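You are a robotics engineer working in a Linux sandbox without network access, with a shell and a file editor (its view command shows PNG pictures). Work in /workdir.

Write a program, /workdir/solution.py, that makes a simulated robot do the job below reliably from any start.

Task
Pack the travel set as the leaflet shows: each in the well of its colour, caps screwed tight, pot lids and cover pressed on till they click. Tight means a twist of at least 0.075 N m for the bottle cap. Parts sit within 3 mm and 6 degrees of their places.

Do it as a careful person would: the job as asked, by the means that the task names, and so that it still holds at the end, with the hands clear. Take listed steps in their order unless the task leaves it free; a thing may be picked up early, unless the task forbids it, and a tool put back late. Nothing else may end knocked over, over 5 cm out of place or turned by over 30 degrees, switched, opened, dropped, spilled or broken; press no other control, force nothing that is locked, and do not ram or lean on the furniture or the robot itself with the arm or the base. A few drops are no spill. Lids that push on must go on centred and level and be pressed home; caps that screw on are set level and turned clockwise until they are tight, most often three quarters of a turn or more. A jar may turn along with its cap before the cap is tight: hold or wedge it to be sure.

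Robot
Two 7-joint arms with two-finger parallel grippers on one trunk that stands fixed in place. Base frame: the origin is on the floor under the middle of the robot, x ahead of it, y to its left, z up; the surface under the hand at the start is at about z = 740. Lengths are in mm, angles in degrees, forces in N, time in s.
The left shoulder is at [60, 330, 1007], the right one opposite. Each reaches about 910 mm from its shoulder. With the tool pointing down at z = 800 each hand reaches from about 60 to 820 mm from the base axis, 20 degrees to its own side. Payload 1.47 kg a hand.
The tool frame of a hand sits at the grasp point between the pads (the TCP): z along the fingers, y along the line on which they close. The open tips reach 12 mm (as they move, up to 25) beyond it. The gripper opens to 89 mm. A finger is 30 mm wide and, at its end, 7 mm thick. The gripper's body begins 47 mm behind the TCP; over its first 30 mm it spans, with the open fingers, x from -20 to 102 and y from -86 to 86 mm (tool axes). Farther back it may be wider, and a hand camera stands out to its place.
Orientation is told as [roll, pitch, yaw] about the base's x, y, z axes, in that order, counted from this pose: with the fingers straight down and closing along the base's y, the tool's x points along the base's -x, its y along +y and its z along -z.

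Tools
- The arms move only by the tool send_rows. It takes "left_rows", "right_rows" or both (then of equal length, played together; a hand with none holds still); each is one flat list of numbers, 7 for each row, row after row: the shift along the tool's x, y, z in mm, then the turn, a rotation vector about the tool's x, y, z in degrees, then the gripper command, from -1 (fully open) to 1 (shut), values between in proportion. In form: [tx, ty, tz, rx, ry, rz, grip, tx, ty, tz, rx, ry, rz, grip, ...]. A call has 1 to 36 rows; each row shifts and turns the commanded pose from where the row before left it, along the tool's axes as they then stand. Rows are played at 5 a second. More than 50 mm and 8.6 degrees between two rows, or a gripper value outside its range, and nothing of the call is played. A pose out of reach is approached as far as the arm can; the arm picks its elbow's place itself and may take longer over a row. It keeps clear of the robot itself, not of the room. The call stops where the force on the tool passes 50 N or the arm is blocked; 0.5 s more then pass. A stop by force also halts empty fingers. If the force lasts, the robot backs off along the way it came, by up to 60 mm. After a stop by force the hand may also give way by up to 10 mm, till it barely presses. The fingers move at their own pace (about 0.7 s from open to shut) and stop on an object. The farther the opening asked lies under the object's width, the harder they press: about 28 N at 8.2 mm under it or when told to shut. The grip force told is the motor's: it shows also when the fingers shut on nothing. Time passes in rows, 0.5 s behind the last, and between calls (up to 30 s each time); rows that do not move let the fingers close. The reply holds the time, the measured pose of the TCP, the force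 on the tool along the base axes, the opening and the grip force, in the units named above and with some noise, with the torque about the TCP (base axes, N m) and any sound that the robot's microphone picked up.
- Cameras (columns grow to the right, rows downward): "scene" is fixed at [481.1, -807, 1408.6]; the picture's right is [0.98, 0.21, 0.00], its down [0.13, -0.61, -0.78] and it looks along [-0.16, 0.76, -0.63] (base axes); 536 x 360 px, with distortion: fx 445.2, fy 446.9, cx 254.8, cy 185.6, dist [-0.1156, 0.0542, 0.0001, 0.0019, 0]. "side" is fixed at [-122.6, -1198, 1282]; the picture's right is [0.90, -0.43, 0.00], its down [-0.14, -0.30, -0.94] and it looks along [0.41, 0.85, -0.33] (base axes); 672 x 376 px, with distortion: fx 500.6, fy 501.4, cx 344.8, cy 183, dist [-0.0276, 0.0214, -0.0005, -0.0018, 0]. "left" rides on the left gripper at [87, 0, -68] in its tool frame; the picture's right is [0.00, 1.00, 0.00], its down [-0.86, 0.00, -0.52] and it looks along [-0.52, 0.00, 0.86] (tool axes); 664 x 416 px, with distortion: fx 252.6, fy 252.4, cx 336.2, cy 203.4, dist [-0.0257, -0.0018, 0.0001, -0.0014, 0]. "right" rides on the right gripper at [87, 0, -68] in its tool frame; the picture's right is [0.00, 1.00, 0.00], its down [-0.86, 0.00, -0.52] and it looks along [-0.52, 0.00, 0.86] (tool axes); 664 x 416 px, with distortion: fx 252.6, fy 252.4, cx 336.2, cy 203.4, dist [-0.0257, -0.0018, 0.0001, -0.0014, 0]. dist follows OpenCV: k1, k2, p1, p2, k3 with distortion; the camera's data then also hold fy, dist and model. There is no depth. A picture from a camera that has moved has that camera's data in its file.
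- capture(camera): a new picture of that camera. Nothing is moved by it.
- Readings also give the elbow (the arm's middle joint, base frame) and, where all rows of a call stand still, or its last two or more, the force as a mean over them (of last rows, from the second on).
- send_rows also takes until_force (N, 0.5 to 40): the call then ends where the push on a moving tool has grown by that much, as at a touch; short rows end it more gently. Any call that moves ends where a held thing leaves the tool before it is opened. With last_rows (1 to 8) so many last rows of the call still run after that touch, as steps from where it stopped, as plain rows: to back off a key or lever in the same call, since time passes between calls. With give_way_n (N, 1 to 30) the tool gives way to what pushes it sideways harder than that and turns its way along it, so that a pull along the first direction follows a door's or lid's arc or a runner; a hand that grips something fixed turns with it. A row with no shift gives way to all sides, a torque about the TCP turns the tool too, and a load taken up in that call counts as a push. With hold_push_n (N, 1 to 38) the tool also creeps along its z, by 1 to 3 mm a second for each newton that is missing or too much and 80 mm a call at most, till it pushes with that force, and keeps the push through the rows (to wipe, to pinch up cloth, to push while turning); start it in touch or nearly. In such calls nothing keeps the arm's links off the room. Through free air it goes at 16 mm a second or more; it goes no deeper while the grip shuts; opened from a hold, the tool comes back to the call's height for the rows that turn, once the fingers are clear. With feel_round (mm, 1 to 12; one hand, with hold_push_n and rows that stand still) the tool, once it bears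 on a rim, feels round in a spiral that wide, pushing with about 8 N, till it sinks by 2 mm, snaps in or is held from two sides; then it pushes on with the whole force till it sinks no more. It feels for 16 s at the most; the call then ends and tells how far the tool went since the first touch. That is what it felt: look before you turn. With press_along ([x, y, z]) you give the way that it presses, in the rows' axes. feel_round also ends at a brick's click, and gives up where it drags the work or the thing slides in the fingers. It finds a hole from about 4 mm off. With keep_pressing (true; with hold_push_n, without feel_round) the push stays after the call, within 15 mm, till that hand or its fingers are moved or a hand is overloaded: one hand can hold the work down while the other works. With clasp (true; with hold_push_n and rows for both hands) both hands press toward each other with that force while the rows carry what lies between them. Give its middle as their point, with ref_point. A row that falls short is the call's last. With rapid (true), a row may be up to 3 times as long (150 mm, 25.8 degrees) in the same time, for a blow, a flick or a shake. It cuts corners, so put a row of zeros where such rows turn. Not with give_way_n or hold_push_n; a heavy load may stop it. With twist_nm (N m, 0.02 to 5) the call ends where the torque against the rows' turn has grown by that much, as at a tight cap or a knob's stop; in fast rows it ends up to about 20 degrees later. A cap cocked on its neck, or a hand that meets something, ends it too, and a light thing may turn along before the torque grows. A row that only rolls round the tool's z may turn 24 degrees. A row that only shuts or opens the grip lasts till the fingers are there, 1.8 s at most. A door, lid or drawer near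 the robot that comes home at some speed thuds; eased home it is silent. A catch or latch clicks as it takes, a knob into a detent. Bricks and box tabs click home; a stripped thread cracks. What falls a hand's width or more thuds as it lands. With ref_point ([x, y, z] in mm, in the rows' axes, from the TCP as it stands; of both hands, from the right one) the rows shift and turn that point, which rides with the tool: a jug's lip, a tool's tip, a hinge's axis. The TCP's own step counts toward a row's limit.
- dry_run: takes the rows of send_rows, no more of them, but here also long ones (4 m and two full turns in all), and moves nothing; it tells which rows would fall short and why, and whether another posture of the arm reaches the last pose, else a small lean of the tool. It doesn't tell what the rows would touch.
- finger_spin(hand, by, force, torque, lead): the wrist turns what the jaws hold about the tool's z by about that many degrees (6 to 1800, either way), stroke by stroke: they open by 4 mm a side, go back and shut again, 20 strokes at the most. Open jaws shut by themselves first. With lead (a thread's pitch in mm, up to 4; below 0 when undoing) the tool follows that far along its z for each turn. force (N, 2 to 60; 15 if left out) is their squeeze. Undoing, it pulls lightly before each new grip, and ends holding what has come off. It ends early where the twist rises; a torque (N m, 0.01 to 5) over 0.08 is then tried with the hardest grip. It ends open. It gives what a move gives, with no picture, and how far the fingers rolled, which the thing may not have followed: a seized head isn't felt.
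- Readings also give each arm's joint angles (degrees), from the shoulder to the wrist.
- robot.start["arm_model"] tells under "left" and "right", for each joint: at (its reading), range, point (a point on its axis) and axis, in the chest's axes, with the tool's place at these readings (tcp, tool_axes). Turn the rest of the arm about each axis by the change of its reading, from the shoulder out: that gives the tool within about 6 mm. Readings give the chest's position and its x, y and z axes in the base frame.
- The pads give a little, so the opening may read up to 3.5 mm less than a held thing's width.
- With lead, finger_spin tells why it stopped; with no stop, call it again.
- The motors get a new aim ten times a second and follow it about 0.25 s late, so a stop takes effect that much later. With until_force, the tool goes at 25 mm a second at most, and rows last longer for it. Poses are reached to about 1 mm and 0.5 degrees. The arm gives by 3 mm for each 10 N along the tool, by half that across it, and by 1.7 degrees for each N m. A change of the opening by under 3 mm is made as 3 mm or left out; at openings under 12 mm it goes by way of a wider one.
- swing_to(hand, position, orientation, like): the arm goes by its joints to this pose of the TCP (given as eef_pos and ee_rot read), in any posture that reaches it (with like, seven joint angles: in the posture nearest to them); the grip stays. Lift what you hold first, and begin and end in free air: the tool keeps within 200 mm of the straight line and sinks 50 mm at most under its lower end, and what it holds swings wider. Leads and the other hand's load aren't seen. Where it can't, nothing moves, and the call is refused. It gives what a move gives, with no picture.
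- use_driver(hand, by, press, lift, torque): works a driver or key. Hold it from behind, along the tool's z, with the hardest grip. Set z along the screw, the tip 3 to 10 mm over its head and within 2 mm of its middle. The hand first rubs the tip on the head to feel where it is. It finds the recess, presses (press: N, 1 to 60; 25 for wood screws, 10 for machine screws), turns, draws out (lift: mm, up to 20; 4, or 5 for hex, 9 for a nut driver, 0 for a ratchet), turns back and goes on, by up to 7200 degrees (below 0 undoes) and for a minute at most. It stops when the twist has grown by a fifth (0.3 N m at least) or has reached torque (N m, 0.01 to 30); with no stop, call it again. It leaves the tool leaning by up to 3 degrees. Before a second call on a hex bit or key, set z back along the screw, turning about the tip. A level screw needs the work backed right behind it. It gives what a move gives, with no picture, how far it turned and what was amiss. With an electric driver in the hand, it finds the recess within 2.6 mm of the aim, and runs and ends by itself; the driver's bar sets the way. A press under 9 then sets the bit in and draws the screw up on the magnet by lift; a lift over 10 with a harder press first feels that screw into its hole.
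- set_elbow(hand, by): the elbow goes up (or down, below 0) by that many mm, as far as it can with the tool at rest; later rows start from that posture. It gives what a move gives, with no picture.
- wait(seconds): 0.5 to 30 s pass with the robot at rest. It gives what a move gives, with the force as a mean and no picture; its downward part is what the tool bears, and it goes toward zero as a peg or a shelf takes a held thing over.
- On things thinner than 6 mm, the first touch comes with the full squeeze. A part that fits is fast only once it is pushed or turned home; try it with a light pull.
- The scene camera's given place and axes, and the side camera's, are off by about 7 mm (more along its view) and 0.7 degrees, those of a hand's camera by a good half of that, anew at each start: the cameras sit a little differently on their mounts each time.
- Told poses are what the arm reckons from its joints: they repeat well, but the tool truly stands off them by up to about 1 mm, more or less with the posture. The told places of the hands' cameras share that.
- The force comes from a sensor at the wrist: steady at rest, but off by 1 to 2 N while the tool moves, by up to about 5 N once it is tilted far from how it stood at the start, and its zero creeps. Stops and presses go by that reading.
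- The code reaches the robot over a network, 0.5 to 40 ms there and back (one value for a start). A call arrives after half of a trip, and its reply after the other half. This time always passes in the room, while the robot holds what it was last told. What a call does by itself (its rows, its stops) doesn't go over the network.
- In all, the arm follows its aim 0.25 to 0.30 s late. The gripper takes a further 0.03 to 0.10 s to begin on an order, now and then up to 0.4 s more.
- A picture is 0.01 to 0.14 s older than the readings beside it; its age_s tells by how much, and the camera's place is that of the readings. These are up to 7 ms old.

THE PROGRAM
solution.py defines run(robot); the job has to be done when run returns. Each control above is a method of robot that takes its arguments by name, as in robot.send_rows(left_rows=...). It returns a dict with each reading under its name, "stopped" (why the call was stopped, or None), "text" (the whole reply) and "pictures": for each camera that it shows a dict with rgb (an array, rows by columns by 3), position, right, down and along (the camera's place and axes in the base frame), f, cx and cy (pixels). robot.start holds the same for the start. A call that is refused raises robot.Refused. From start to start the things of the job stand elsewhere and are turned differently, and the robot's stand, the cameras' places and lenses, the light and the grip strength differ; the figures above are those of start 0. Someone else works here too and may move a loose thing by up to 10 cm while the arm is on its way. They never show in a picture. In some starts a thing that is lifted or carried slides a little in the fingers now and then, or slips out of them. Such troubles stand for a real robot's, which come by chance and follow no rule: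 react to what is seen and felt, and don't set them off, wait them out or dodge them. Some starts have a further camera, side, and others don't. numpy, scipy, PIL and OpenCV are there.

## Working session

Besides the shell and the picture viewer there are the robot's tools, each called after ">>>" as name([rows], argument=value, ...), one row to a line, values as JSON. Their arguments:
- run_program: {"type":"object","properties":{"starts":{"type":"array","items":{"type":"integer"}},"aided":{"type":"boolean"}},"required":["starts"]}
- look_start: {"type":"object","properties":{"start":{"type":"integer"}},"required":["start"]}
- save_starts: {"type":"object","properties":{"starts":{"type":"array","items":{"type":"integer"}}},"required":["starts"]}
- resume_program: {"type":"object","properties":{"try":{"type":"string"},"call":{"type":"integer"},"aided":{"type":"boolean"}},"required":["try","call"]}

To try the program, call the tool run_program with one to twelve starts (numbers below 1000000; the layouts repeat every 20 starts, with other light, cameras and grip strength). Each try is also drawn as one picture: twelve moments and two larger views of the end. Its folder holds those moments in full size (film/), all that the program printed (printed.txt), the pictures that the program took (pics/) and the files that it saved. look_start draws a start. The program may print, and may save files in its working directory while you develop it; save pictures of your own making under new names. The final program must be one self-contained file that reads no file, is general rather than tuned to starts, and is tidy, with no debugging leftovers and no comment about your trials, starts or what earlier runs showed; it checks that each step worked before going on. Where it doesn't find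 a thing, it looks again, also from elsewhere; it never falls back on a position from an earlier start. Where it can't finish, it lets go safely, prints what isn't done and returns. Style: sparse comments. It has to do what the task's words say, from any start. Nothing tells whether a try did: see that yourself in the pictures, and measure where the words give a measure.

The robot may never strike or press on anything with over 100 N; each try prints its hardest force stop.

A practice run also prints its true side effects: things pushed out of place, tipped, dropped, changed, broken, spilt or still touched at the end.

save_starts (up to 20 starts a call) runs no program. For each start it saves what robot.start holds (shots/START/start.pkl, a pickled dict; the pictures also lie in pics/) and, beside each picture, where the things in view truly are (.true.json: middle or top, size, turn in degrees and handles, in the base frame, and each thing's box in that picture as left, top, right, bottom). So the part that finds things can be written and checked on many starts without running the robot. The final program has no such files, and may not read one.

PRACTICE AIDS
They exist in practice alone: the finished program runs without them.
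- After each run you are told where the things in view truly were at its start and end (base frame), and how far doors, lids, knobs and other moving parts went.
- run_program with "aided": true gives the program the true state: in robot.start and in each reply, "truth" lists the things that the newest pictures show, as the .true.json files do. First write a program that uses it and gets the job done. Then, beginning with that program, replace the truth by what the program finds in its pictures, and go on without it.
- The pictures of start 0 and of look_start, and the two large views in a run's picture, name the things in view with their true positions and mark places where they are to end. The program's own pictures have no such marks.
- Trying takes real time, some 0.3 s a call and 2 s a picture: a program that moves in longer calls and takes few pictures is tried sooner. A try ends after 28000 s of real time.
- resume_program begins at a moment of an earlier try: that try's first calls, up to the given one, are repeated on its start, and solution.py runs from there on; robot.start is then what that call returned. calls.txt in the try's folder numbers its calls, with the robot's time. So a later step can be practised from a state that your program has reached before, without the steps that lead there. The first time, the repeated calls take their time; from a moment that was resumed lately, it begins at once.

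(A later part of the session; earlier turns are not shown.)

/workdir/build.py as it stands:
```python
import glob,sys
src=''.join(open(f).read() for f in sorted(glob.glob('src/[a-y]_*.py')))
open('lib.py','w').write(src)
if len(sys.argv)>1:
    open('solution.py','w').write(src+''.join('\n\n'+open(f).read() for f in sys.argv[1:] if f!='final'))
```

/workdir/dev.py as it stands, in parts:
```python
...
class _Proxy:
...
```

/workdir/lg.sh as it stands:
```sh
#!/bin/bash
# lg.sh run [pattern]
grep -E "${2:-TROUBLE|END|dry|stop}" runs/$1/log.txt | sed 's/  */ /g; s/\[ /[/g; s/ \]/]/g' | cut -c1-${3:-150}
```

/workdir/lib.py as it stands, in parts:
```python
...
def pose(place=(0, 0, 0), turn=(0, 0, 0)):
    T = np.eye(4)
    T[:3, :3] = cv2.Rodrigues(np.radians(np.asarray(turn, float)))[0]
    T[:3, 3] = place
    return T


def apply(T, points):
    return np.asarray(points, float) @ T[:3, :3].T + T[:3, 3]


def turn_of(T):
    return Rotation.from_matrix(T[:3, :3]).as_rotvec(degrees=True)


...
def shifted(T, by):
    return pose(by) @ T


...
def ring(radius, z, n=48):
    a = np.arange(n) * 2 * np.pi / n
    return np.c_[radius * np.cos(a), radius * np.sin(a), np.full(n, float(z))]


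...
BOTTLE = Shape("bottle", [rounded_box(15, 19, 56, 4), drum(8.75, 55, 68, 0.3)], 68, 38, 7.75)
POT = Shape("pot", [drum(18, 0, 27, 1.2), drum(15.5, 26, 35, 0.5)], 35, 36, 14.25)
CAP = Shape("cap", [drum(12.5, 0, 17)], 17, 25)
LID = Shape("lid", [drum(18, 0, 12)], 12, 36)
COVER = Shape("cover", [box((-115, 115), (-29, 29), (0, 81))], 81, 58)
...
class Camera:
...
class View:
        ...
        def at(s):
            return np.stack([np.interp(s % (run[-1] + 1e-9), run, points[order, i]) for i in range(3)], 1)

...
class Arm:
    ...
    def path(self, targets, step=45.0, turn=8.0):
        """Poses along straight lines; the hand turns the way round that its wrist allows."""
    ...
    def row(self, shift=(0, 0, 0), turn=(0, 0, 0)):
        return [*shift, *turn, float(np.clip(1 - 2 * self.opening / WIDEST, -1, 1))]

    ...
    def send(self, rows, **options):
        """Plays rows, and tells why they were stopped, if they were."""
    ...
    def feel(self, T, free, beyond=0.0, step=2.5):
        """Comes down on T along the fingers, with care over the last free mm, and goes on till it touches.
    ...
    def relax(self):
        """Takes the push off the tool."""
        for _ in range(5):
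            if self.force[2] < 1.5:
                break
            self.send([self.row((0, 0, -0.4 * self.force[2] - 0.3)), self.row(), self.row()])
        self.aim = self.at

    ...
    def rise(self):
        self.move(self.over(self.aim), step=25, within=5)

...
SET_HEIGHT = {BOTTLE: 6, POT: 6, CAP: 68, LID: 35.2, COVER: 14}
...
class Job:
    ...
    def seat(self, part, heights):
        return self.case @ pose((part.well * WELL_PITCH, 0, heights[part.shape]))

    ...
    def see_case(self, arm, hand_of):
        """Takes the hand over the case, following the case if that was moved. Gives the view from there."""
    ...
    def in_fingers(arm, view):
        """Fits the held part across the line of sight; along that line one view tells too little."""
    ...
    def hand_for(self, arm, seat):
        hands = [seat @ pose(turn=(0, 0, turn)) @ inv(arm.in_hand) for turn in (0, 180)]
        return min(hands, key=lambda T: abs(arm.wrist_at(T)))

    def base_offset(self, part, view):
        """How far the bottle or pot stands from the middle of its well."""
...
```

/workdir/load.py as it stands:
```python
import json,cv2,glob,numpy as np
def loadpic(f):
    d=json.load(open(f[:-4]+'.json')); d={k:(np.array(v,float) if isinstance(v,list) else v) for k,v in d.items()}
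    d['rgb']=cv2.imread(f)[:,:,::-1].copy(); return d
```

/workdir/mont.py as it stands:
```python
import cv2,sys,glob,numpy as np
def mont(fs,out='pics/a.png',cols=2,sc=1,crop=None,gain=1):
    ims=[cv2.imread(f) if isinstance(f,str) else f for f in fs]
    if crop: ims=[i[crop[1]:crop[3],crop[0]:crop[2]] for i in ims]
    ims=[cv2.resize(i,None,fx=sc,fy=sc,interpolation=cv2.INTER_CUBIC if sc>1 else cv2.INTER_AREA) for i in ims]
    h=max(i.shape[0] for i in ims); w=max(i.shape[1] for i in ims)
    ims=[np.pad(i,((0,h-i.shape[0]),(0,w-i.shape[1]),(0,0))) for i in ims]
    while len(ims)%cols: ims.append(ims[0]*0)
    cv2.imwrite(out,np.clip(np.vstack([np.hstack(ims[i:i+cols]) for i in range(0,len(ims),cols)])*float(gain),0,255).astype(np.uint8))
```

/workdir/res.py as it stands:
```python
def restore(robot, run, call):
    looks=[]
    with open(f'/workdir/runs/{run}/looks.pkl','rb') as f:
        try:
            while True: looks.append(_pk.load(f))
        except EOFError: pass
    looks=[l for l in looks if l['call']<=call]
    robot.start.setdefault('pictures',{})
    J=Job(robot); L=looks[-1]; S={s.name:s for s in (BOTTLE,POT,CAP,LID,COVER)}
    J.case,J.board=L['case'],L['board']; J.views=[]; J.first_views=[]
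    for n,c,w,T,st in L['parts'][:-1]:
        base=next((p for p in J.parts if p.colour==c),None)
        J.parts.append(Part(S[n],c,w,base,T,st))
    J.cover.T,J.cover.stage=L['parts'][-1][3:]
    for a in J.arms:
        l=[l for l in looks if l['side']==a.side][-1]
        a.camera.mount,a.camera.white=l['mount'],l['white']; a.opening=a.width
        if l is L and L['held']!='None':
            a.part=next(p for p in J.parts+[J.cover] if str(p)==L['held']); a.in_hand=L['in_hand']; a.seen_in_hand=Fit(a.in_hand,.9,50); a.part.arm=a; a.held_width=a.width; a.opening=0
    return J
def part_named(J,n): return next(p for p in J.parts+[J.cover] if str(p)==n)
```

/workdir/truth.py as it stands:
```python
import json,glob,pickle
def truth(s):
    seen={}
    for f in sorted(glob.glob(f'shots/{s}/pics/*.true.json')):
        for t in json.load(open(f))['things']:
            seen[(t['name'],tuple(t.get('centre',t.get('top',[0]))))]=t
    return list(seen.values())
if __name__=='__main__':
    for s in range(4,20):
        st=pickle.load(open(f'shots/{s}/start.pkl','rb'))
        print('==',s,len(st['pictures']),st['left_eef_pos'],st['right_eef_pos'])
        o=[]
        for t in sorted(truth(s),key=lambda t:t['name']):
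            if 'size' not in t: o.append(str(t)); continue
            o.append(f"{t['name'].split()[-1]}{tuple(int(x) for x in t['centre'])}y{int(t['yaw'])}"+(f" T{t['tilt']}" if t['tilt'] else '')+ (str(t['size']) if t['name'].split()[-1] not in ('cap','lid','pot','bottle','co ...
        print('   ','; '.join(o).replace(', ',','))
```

```bash
cd /workdir && ./lg.sh 019_start5 "HOLD" | sed -n '5p;16p' ; cat > t9.py <<'E'
def run(robot):
    c=robot.start['clock']
    robot=_Proxy(robot); J=restore(robot,'019_start5',192 if c<400 else 449)
    arm=next(a for a in J.arms if a.part); part=arm.part
    for off in ((0,0),(1,0),(-1,0),(0,1),(0,-1),(2,0),(-2,0),(0,2),(0,-2),(3,0),(-3,0),(0,3),(0,-3)):
        view=J.see_case(arm,lambda:J.hand_for(arm,J.seat(part,SET_HEIGHT)))
        f=J.in_fingers(arm,view)
        hand=J.hand_for(arm,shifted(J.seat(part,SET_HEIGHT)@pose((*off,0)),J.base_offset(part,view)))
        l=arm.feel(hand,9,-1.5,1.2); o=[f"{off} hold {(f.T-arm.in_hand)[[0,2],3].round(1)} L{l:.1f}"]
        def st(n):
            d=apply(inv(hand),arm.at[:3,3]); o.append(f"{n} {-d[2]:.1f} ({d[0]:.1f},{d[1]:.1f}) F{arm.force[2]:.0f}"); return -d[2]
        if l>2.2:
            arm.send([arm.row()]*6,hold_push_n=6); l=st('push')
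        if l>2.2:
            arm.send([arm.row(turn=(0,0,-6))]*3+[arm.row(turn=(0,0,6))]*6+[arm.row(turn=(0,0,-6))]*3,hold_push_n=6); l=st('twist')
        if l>2.2:
            arm.send([arm.row()]*6,hold_push_n=12); l=st('push12')
        print(' | '.join(o))
        arm.relax(); arm.rise()
E
python build.py dev.py res.py t9.py
```

```text
[192 274s] HOLD blue cap slid 0.3 s0.92>0.90
[456 628s] HOLD purple lid slid 0.3 s0.90>0.95
```

>>> resume_program(try="runs/019_start5", call=449)

```text
start 5: the program ran to its end; ended at 792 s after 140 calls; force stops 0; side effects: ts purple lid is still touched; picture: runs/020_start5/film.png
truly, at the start (base frame, mm): travel case middle [453.0, -115.0, 758.0], turned -90.0 degrees; travel bottle middle [358.0, -330.0, 774.0], turned 98.0 degrees; cream pot middle [342.0, 96.0, 757.0], turned -135.0 degrees; travel bottle middle [377.0, -179.0, 780.0], turned -139.0 degrees; cream pot middle [477.0, -367.0, 757.0], turned 154.0 degrees; travel bottle middle [373.0, -115.0, 780.0], turned -90.0 degrees; bottle cap middle [369.0, 19.0, 754.0], turned -35.0 degrees; pot lid middle [301.0, -155.0, 752.0], turned 151.0 degrees; bottle cap middle [284.0, -245.0, 754.0], turned -117.0 degrees; pot lid middle [310.0, -55.0, 752.0], turned -90.0 degrees; bottle cap middle [381.0, -43.0, 754.0], turned -61.0 degrees; case cover middle [565.0, -161.0, 775.0], turned -83.0 degrees; black work board middle [428.0, -115.0, 743.0], turned -90.0 degrees; travel leaflet middle [749.0, -176.0, 873.0], turned -86.0 degrees; yellow t-shirt middle [382.0, -602.0, 763.0], its own corners (two of the hem, then the upper outer ends) [[293.0, -622.0, 742.0], [363.0, -681.0, 755.0], [437.0, -690.0, 751.0], [347.0, -501.0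, 741.0]], the middle of its top edge [489.0, -635.0, 754.0], 24% lying open; folded white t-shirt middle [618.0, -614.0, 770.0], turned -89.0 degrees
truly, at the end (base frame, mm): travel case middle [456.0, -122.0, 758.0], turned -93.0 degrees; travel bottle middle [460.0, -36.0, 786.0], turned 85.0 degrees; cream pot middle [457.0, -80.0, 769.0], turned 169.0 degrees; travel bottle middle [456.0, -122.0, 786.0], turned -95.0 degrees; cream pot middle [454.0, -166.0, 769.0], turned -118.0 degrees; travel bottle middle [451.0, -208.0, 786.0], turned -95.0 degrees; bottle cap middle [460.0, -36.0, 817.0], turned -1.0 degrees; pot lid middle [457.0, -80.0, 786.0], turned -157.0 degrees; bottle cap middle [456.0, -122.0, 817.0], turned -46.0 degrees; pot lid middle [454.0, -166.0, 853.0], turned -54.0 degrees; bottle cap middle [451.0, -208.0, 817.0], turned -124.0 degrees; case cover middle [567.0, -160.0, 775.0], turned -83.0 degrees; black work board middle [430.0, -114.0, 743.0], turned -90.0 degrees; travel leaflet middle [749.0, -176.0, 873.0], turned -86.0 degrees
(0, 0) hold [0. 0.] L4.3 | push 3.8 (0.4,0.5) F6 | twist -0.3 (0.6,1.0) F5
(1, 0) hold [0. 0.] L4.4 | push 3.4 (0.9,0.5) F5 | twist 0.0 (0.4,0.9) F7
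(-1, 0) hold [-0.4 -0.4] L1.6
(0, 1) hold [-0.1 -0.1] L4.3 | push 3.8 (0.7,0.2) F6 | twist -0.1 (0.7,0.2) F6
(0, -1) hold [-0.4 -0.4] L3.1 | push 0.1 (1.1,1.7) F6
(2, 0) hold [-0.1 -0.1] L5.5 | push 4.6 (0.4,0.8) F5 | twist 0.6 (1.0,0.4) F6
(-2, 0) hold [-0.5 -0.4] L0.8
(0, 2) hold [-0.4 -0.4] L5.2 | push 3.1 (0.6,0.3) F6 | twist 0.3 (0.8,0.9) F4
(0, -2) hold [0.1 0.1] L3.8 | push 0.3 (1.0,0.1) F4
(3, 0) hold [0.2 0.2] L4.7 | push 4.4 (0.9,0.8) F6 | twist 1.0 (1.0,0.3) F4
(-3, 0) hold [-0.5 -0.5] L7.5 | push 6.0 (-0.1,1.1) F5 | twist -0.9 (0.5,0.9) F5
(0, 3) hold [-0.8 -0.7] L5.0 | push 4.6 (0.9,0.8) F6 | twist -0.9 (1.1,0.2) F7
(0, -3) hold [-0.7 -0.7] L5.0 | push 4.9 (0.3,0.7) F5 | twist -1.1 (0.3,0.8) F7
```

```bash
cd /workdir && sed -i 's/((0,0),(1,0),(-1,0),(0,1),(0,-1),(2,0),(-2,0),(0,2),(0,-2),(3,0),(-3,0),(0,3),(0,-3))/((2,0),(-2,0),(0,2),(0,-2),(3,0),(-3,0),(0,3),(0,-3),(0,0))/; s/        arm.relax(); arm.rise()/        arm.relax(); arm.send([arm.row((0,0,-0.7),(0,0,-6))]*10); arm.rise()/' t9.py && python build.py dev.py res.py t9.py
```

```text
(no output)
```

>>> resume_program(try="runs/019_start5", call=192)

```text
start 5: the program ran to its end; ended at 435 s after 148 calls; force stops 0; side effects: ts blue lid is still touched; picture: runs/021_start5/film.png
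truly, at the start (base frame, mm): travel case middle [453.0, -115.0, 758.0], turned -90.0 degrees; travel bottle middle [358.0, -330.0, 774.0], turned 98.0 degrees; cream pot middle [342.0, 96.0, 757.0], turned -135.0 degrees; travel bottle middle [377.0, -179.0, 780.0], turned -139.0 degrees; cream pot middle [477.0, -367.0, 757.0], turned 154.0 degrees; travel bottle middle [373.0, -115.0, 780.0], turned -90.0 degrees; bottle cap middle [369.0, 19.0, 754.0], turned -35.0 degrees; pot lid middle [301.0, -155.0, 752.0], turned 151.0 degrees; bottle cap middle [284.0, -245.0, 754.0], turned -117.0 degrees; pot lid middle [310.0, -55.0, 752.0], turned -90.0 degrees; bottle cap middle [381.0, -43.0, 754.0], turned -61.0 degrees; case cover middle [565.0, -161.0, 775.0], turned -83.0 degrees; black work board middle [428.0, -115.0, 743.0], turned -90.0 degrees; travel leaflet middle [749.0, -176.0, 873.0], turned -86.0 degrees; yellow t-shirt middle [382.0, -602.0, 763.0], its own corners (two of the hem, then the upper outer ends) [[293.0, -622.0, 742.0], [363.0, -681.0, 755.0], [437.0, -690.0, 751.0], [347.0, -501.0, 741.0]], the middle of its top edge [489.0, -635.0, 754.0], 24% lying open; folded white t-shirt middle [618.0, -614.0, 770.0], turned -89.0 degrees
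truly, at the end (base frame, mm): travel case middle [453.0, -122.0, 758.0], turned 32.0 degrees; travel bottle middle [379.0, -168.0, 786.0], turned -148.0 degrees; cream pot middle [342.0, 96.0, 757.0], turned -135.0 degrees; travel bottle middle [454.0, -121.0, 818.0], turned -145.0 degrees; cream pot middle [477.0, -367.0, 757.0], turned 154.0 degrees; travel bottle middle [527.0, -76.0, 786.0], turned 32.0 degrees; bottle cap middle [379.0, -168.0, 817.0], turned 126.0 degrees; pot lid middle [301.0, -155.0, 752.0], turned 151.0 degrees; bottle cap middle [454.0, -121.0, 855.0], turned -96.0 degrees; pot lid middle [311.0, -55.0, 752.0], turned -90.0 degrees; bottle cap middle [321.0, -125.0, 754.0], turned -48.0 degrees; case cover middle [616.0, -143.0, 772.0], turned -87.0 degrees; black work board middle [429.0, -115.0, 743.0], turned -90.0 degrees; travel leaflet middle [754.0, -176.0, 873.0], turned -87.0 degrees
(2, 0) hold [0. 0.] L5.0 | push -0.0 (0.7,0.7) F6
(-2, 0) hold [0.3 0.3] L1.7
(0, 2) hold [0.3 0.3] L1.2
(0, -2) hold [0.1 0.1] L1.8
(3, 0) hold [0.3 0.3] L1.9
(-3, 0) hold [0.1 0.1] L1.6
(0, 3) hold [0.1 0.1] L1.1
(0, -3) hold [0.1 0.1] L1.1
(0, 0) hold [0.6 0.6] L1.0
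```

```bash
cd /workdir && ./lg.sh 019_start17 "." 150 | awk -F'[][ ]' '$2>=795 && $2<=880' | sed 's/fit //' | grep -v "measure_case" | head -30; cat > t10.py <<'E'
def run(robot):
    robot=_Proxy(robot); J=restore(robot,'019_start17',808)
    arm=next(a for a in J.arms if a.part); part=arm.part
    for off,yaw in (((0,0),0),((1.5,0),0),((-1.5,0),0),((0,1.5),0),((0,-1.5),0),((0,0),1),((3,0),0),((-3,0),0),((0,3),0),((0,-3),0),((2,2),-1)):
        view=J.see_case(arm,lambda:J.hand_for(arm,J.seat(part,SET_HEIGHT)))
        f=J.in_fingers(arm,view); D=inv(arm.in_hand)@f.T
        hand=J.hand_for(arm,J.seat(part,SET_HEIGHT)@pose((*off,0),(0,0,yaw)))
        l=arm.feel(hand,13,0,1.2); o=[f"{off,yaw} hold {(f.T-arm.in_hand)[[0,2],3].round(1)} {turn_of(D)[1]:.1f} L{l:.1f}"]
        def st(n):
            d=apply(inv(hand),arm.at[:3,3]); o.append(f"{n} {-d[2]:.1f} ({d[0]:.1f},{d[1]:.1f}) F{arm.force[2]:.0f} M{(arm.moment@arm.at[:3,:3])[1]:.2f}"); return -d[2]
        if l>2.2:
            arm.send([arm.row()]*6,hold_push_n=4); l=st('push')
        if l>2.2:
            arm.send([arm.row(turn=(0,0,-.7))]*2+[arm.row(turn=(0,0,.7))]*4+[arm.row(turn=(0,0,-.7))]*2,hold_push_n=4); l=st('twist')
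        if l>2.2:
            c=np.vstack([[0,0,0],ring(2.5,0,10),ring(2.5,0,10)[:1],[0,0,0]])
            arm.send([arm.row(d) for d in np.diff(c,axis=0)],hold_push_n=4); l=st('circle')
        print(' | '.join(o))
        arm.relax(); arm.rise()
E
python build.py dev.py res.py t10.py
```

```text
[798 1090s] recheck cover 1 [492.2 -114.6 785.2] y-90.0 t0.2 d [-0.3 -0. -0.] [0. 0. 0.] s0.92 n200
[803 1096s] feel pick right [492.4 -82.9 821.9] left -0.0 off [-0.3 0.3] [-0.4 -0.4 0.8]
[804 1098s] take cover right w58.1 yaw -90 j7 -64.8 [-32. 0. 37.1]
[805 1098s] TRUE held cover off [-0.5 0.2 -0.8] tilt 0 est 0
[805 1098s] learn_hold cover 1 [492.9 -114.9 785.2] y-89.8 t0.0 d [-0.4 0.1 -0.] [0. 0. 0.] s0.77 n89
[808 1101s] TRUE held cover off [0.1 -0.6 -1.] tilt 0 est 0
[808 1101s] HOLD cover slid 0.9 s0.80>0.71
[813 1109s] feel put_in right [408.6 -83.5 834.9] left -2.6 off [-0.3 -0.3] [0. -0.2 0.2]
[816 1111s] TRUE new case cover [408.0, -116.0, 793.0] tilt 0
[816 1111s] sits cover 1 [406.2 -115.8 800.5] y-92.4 t0.0 d [-2.1 0.1 0.] [-0. -0. -0.8] s0.50 n95
[828 1127s] sits cover 4 [407.5 -117.8 800.5] y-91.5 t0.0 d [-0.9 -1.5 -0.] [0. 0. 0.1] s0.32 n218
[828 1127s] TROUBLE the cover isn't in its place
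[852 1153s] found cover [406.4 -189.8 788.7] y-92.0 t0.1
[852 1153s] PACK cover
[865 1178s] TROUBLE the cover couldn't be measured
```

>>> resume_program(try="runs/019_start17", call=808)

```text
start 17: the program ran to its end; ended at 1243 s after 104 calls; force stops 0; side effects: ts cover is still touched; picture: runs/022_start17/film.png
truly, at the start (base frame, mm): travel case middle [403.0, -115.0, 758.0], turned -90.0 degrees; travel bottle middle [274.0, -347.0, 774.0], turned 146.0 degrees; cream pot middle [366.0, 50.0, 761.0], turned 124.0 degrees; travel bottle middle [323.0, -55.0, 780.0], turned -90.0 degrees; cream pot middle [355.0, -326.0, 757.0], turned -138.0 degrees; travel bottle middle [323.0, -115.0, 780.0], turned -90.0 degrees; bottle cap middle [450.0, 42.0, 753.0], turned -175.0 degrees; pot lid middle [260.0, -115.0, 752.0], turned -90.0 degrees; bottle cap middle [248.0, -193.0, 754.0], turned -113.0 degrees; pot lid middle [274.0, 82.0, 746.0], turned -65.0 degrees; bottle cap middle [228.0, -54.0, 753.0], turned -110.0 degrees; case cover middle [490.0, -115.0, 786.0], turned -90.0 degrees; black work board middle [378.0, -115.0, 743.0], turned -90.0 degrees; travel leaflet middle [707.0, -59.0, 873.0], turned -109.0 degrees
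truly, at the end (base frame, mm): travel case middle [408.0, -113.0, 758.0], turned -92.0 degrees; travel bottle middle [412.0, -27.0, 786.0], turned 86.0 degrees; cream pot middle [410.0, -70.0, 769.0], turned 69.0 degrees; travel bottle middle [408.0, -113.0, 786.0], turned -95.0 degrees; cream pot middle [405.0, -156.0, 769.0], turned -50.0 degrees; travel bottle middle [404.0, -199.0, 786.0], turned -95.0 degrees; bottle cap middle [412.0, -27.0, 817.0], turned -141.0 degrees; pot lid middle [410.0, -70.0, 786.0], turned -56.0 degrees; bottle cap middle [408.0, -113.0, 817.0], turned -141.0 degrees; pot lid middle [405.0, -156.0, 786.0], turned -63.0 degrees; bottle cap middle [404.0, -199.0, 817.0], turned -7.0 degrees; case cover middle [411.0, -113.0, 889.0], turned -94.0 degrees; black work board middle [380.0, -115.0, 743.0], turned -90.0 degrees; travel leaflet middle [707.0, -59.0, 873.0], turned -109.0 degrees
((0, 0), 0) hold [0.3 0.3] 0.1 L-0.1
((1.5, 0), 0) hold [0.5 0.6] 0.1 L0.4
((-1.5, 0), 0) hold [0.5 0.3] 0.3 L6.6 | push 2.3 (-0.1,-0.8) F0 M0.09 | twist -5.2 (0.2,-0.8) F0 M0.08
((0, 1.5), 0) hold [-0.5 -0.1] -0.5 L8.6 | push 8.6 (0.5,0.5) F3 M0.15 | twist 8.7 (0.8,0.6) F3 M0.28 | circle 4.3 (0.8,-0.4) F-0 M0.15
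((0, -1.5), 0) hold [-0.6 -0.2] -0.6 L0.5
((0, 0), 1) hold [-0.9 -0.5] -0.6 L-0.3
((3, 0), 0) hold [0.3 0.2] 0.1 L-0.3
((-3, 0), 0) hold [0.6 0.5] 0.3 L6.6 | push 6.6 (0.4,-0.3) F3 M-0.33 | twist 6.2 (-0.1,-0.1) F3 M-0.34 | circle 6.1 (1.2,-0.5) F3 M-0.29
((0, 3), 0) hold [-1.  -0.5] -0.8 L8.7 | push 8.6 (0.4,0.5) F3 M0.07 | twist 8.6 (-0.1,0.7) F6 M-0.24 | circle 5.2 (0.7,-0.1) F0 M0.13
((0, -3), 0) hold [0.7 0.5] 0.3 L0.4
((2, 2), -1) hold [-0.9 -0.4] -0.8 L8.7 | push 8.7 (0.6,0.4) F4 M0.33 | twist 8.7 (0.4,0.5) F3 M0.39 | circle 8.8 (1.3,-0.8) F3 M0.43
```

```bash
cd /workdir && cat > lk.py <<'E'
from off import *
import pickle
def looks(run):
    L=[]
    with open(f'runs/{run}/looks.pkl','rb') as f:
        try:
            while True: L.append(pickle.load(f))
        except EOFError: pass
    fs=sorted([f for f in glob.glob(f'runs/{run}/pics/*_left.png')+glob.glob(f'runs/{run}/pics/*_right.png') if not os.path.basename(f).startswith('000')],key=lambda f:int(os.path.basename(f).split('_')[0]))
    assert len(fs)==len(L),(len(fs),len(L))
    for l,f in zip(L,fs): l['file']=f
    return L
def view_of(l,L=None):
    c=Camera(); m=[k for k in L if k['side']==l['side']][-1] if L else l
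    c.mount,c.white=m['mount'],m['white']; v=View(loadpic(l['file']),c,l['hand'],l['width']); v.l=l; return v
SH={s.name:s for s in (BOTTLE,POT,CAP,LID,COVER)}
E
python - <<'E'
import sys; sys.path.insert(0,'/workdir')
from lk import *
L=looks('019_start5'); S=[l for l in L if 590<l['call']<660]
print([(l['call'],l['who'],l['side']) for l in S])
E
./lg.sh 019_start5 "." 150 | awk -F'[][ ]' '$2>=575 && $2<=655' | sed 's/fit //' | grep -v "measure_case" | head -30
```

```text
[(593, 'look_from', 'right'), (596, 'hand_over_cover', 'right'), (626, 'set_aside', 'left'), (630, 'look_from', 'right'), (633, 'look_from', 'right'), (636, 'look_from', 'right'), (639, 'look_from', 'right'), (642, 'pick', 'right'), (649, 'learn_hold', 'right'), (652, 'see_case', 'right')]
[576 765s] ['heard: snap'] ['press', 'pack', '_p']
[581 770s] sits purple lid 1 [453.6 -165.1 786.] y-91.7 t0.0 d [-0.3 -0. -0.] [-0. -0. 0.] s0.97 n30
[581 770s] PACK cover
[596 795s] recheck cover 1 [567.1 -158.8 773.5] y97.3 t90.0 d [-0.1 1.4 0.] [-0. -0. 0.] s0.94 n176
[601 801s] feel hand_over_cover right [574.8 -219.3 800.4] left 0.9 off [-0.4 -0.1] [0.5 -0.6 0.3]
[602 802s] take cover right w80.8 yaw 97 j7 92.2 [-61.1 0. 27.]
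[610 819s] feel hand_over_cover left [399.7 5.9 956.] left -0.3 off [-0.3 0.1] [1. -0.5 0.7]
[611 820s] take cover left w58.0 yaw 180 j7 -16.7 [0.1 0. 36.3]
[623 842s] feel set_aside left [349. -115. 827.6] left 5.1 off [0.6 0.1] [0.4 -0.1 1.4]
[626 844s] TRUE new case cover [349.0, -116.0, 786.0] tilt 180
[626 844s] set_aside cover 1 [348.1 -114.8 786.5] y90.0 t0.0 d [-0.8 0.3 -0.] [0. -0. 0.] s0.99 n173
[642 870s] recheck cover 1 [349.1 -116.5 785.8] y-89.9 t0.1 d [0.1 -0.9 -0.] [0. -0. -0.] s0.94 n197
[647 877s] feel pick right [349. -84.1 821.5] left -1.1 off [0.4 -0.] [0.4 -0.3 -0.3]
[648 879s] take cover right w58.0 yaw -90 j7 -49.7 [-32.5 0. 35.8]
[649 879s] TRUE held cover off [1.5 -0.1 -0.2] tilt 180 est 0
[649 879s] learn_hold cover 1 [348.9 -116.4 785.8] y-89.9 t0.1 d [0. -0.1 0.] [-0. 0. -0.] s0.83 n91
[652 882s] TRUE held cover off [1.3 0.1 -0.2] tilt 180 est 0
[652 882s] HOLD cover slid 1.6 s0.91>0.71
[653 883s] TROUBLE the right arm was stopped on its way
```

```bash
cd /workdir && ls && wc -l src/*.py dev.py res.py build.py && cat build.py && cat src/a_geo.py
```

```text
bak
base.py
build.py
cal0.npy
dev.py
dev_survey.py
fallback_v1.py
geo.py
lg.sh
lib.py
lk.py
load.py
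mont.py
off.py
pics
prep.py
res.py
runs
shots
solution.py
src
start0
t1.py
t10.py
t2.py
t3.py
t4.py
t5.py
t6.py
t7.py
t8.py
t9.py
truth.py
v1.py
v2.py
v3.py
v4.py
   90 src/a_geo.py
  594 src/b_vision.py
  197 src/c_arm.py
  554 src/d_job.py
   87 dev.py
   21 res.py
    5 build.py
 1548 total
import glob,sys
src=''.join(open(f).read() for f in sorted(glob.glob('src/[a-y]_*.py')))
open('lib.py','w').write(src)
if len(sys.argv)>1:
    open('solution.py','w').write(src+''.join('\n\n'+open(f).read() for f in sys.argv[1:] if f!='final'))
"""Packs the travel set: bottles, caps, pots, lids and cover, seen through the hand cameras."""
from dataclasses import dataclass
from functools import cached_property

import cv2
import numpy as np
from numpy.linalg import inv, norm
from scipy.spatial import ConvexHull, cKDTree
from scipy.spatial.transform import Rotation

UP = np.array([0.0, 0.0, 1.0])
TABLE = 740.0
FLOOR = TABLE + 6.0
WIDEST = 88.8


# ---- geometry

def pose(place=(0, 0, 0), turn=(0, 0, 0)):
    T = np.eye(4)
    T[:3, :3] = cv2.Rodrigues(np.radians(np.asarray(turn, float)))[0]
    T[:3, 3] = place
    return T


def apply(T, points):
    return np.asarray(points, float) @ T[:3, :3].T + T[:3, 3]


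def turn_of(T):
    return Rotation.from_matrix(T[:3, :3]).as_rotvec(degrees=True)


def unit(v):
    return v / (norm(v, axis=-1, keepdims=True) + 1e-12)


def wrap(angle, period=360):
    return (angle + period / 2) % period - period / 2


def between(a, b):
    return np.degrees(np.arctan2(norm(np.cross(a, b)), np.dot(a, b)))


def swing(a, b):
    """The shortest turn that takes direction a to b."""
    return pose(turn=unit(np.cross(a, b)) * between(a, b))


def standing(place, yaw=0.0, up=UP):
    return pose(place) @ swing(UP, up) @ pose(turn=(0, 0, yaw))


def yaw_of(T):
    level = swing(T[:3, 2], UP) @ T
    return np.degrees(np.arctan2(level[1, 0], level[0, 0]))


def shifted(T, by):
    return pose(by) @ T


def raised(T, z):
    return shifted(T, (0, 0, z - T[2, 3]))


FLIP = np.diag([-1.0, 1.0, -1.0, 1.0])


def tool(place, yaw=0.0, up=UP):
    """A tool pose whose fingers point against up."""
    return standing(place, yaw, up) @ FLIP


def tip_length(opening):
    """How far the finger tips reach beyond the TCP; the fingers swing on 55 mm links."""
    return np.sqrt(55 ** 2 - (opening / 2 - 8.9) ** 2) - 30.0


def solve(residuals, sigmas, scale, rounds=3, x=None):
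    """Robust Gauss-Newton fit with a prior of zero on each unknown."""
    sigmas = np.asarray(sigmas, float)
    x = np.zeros(len(sigmas)) if x is None else x
    for i in range(rounds):
        r = residuals(x)
        J = np.stack([(residuals(x + e) - r) / 1e-3 for e in np.eye(len(x)) * 1e-3], 1)
        w = (1 + (r / scale) ** 2) ** (-2.0 if i else -1.0)
        x = x - np.linalg.solve(J.T @ (J * w[:, None]) + np.diag(sigmas ** -2), J.T @ (w * r) + x / sigmas ** 2)
    return x, residuals(x)
```

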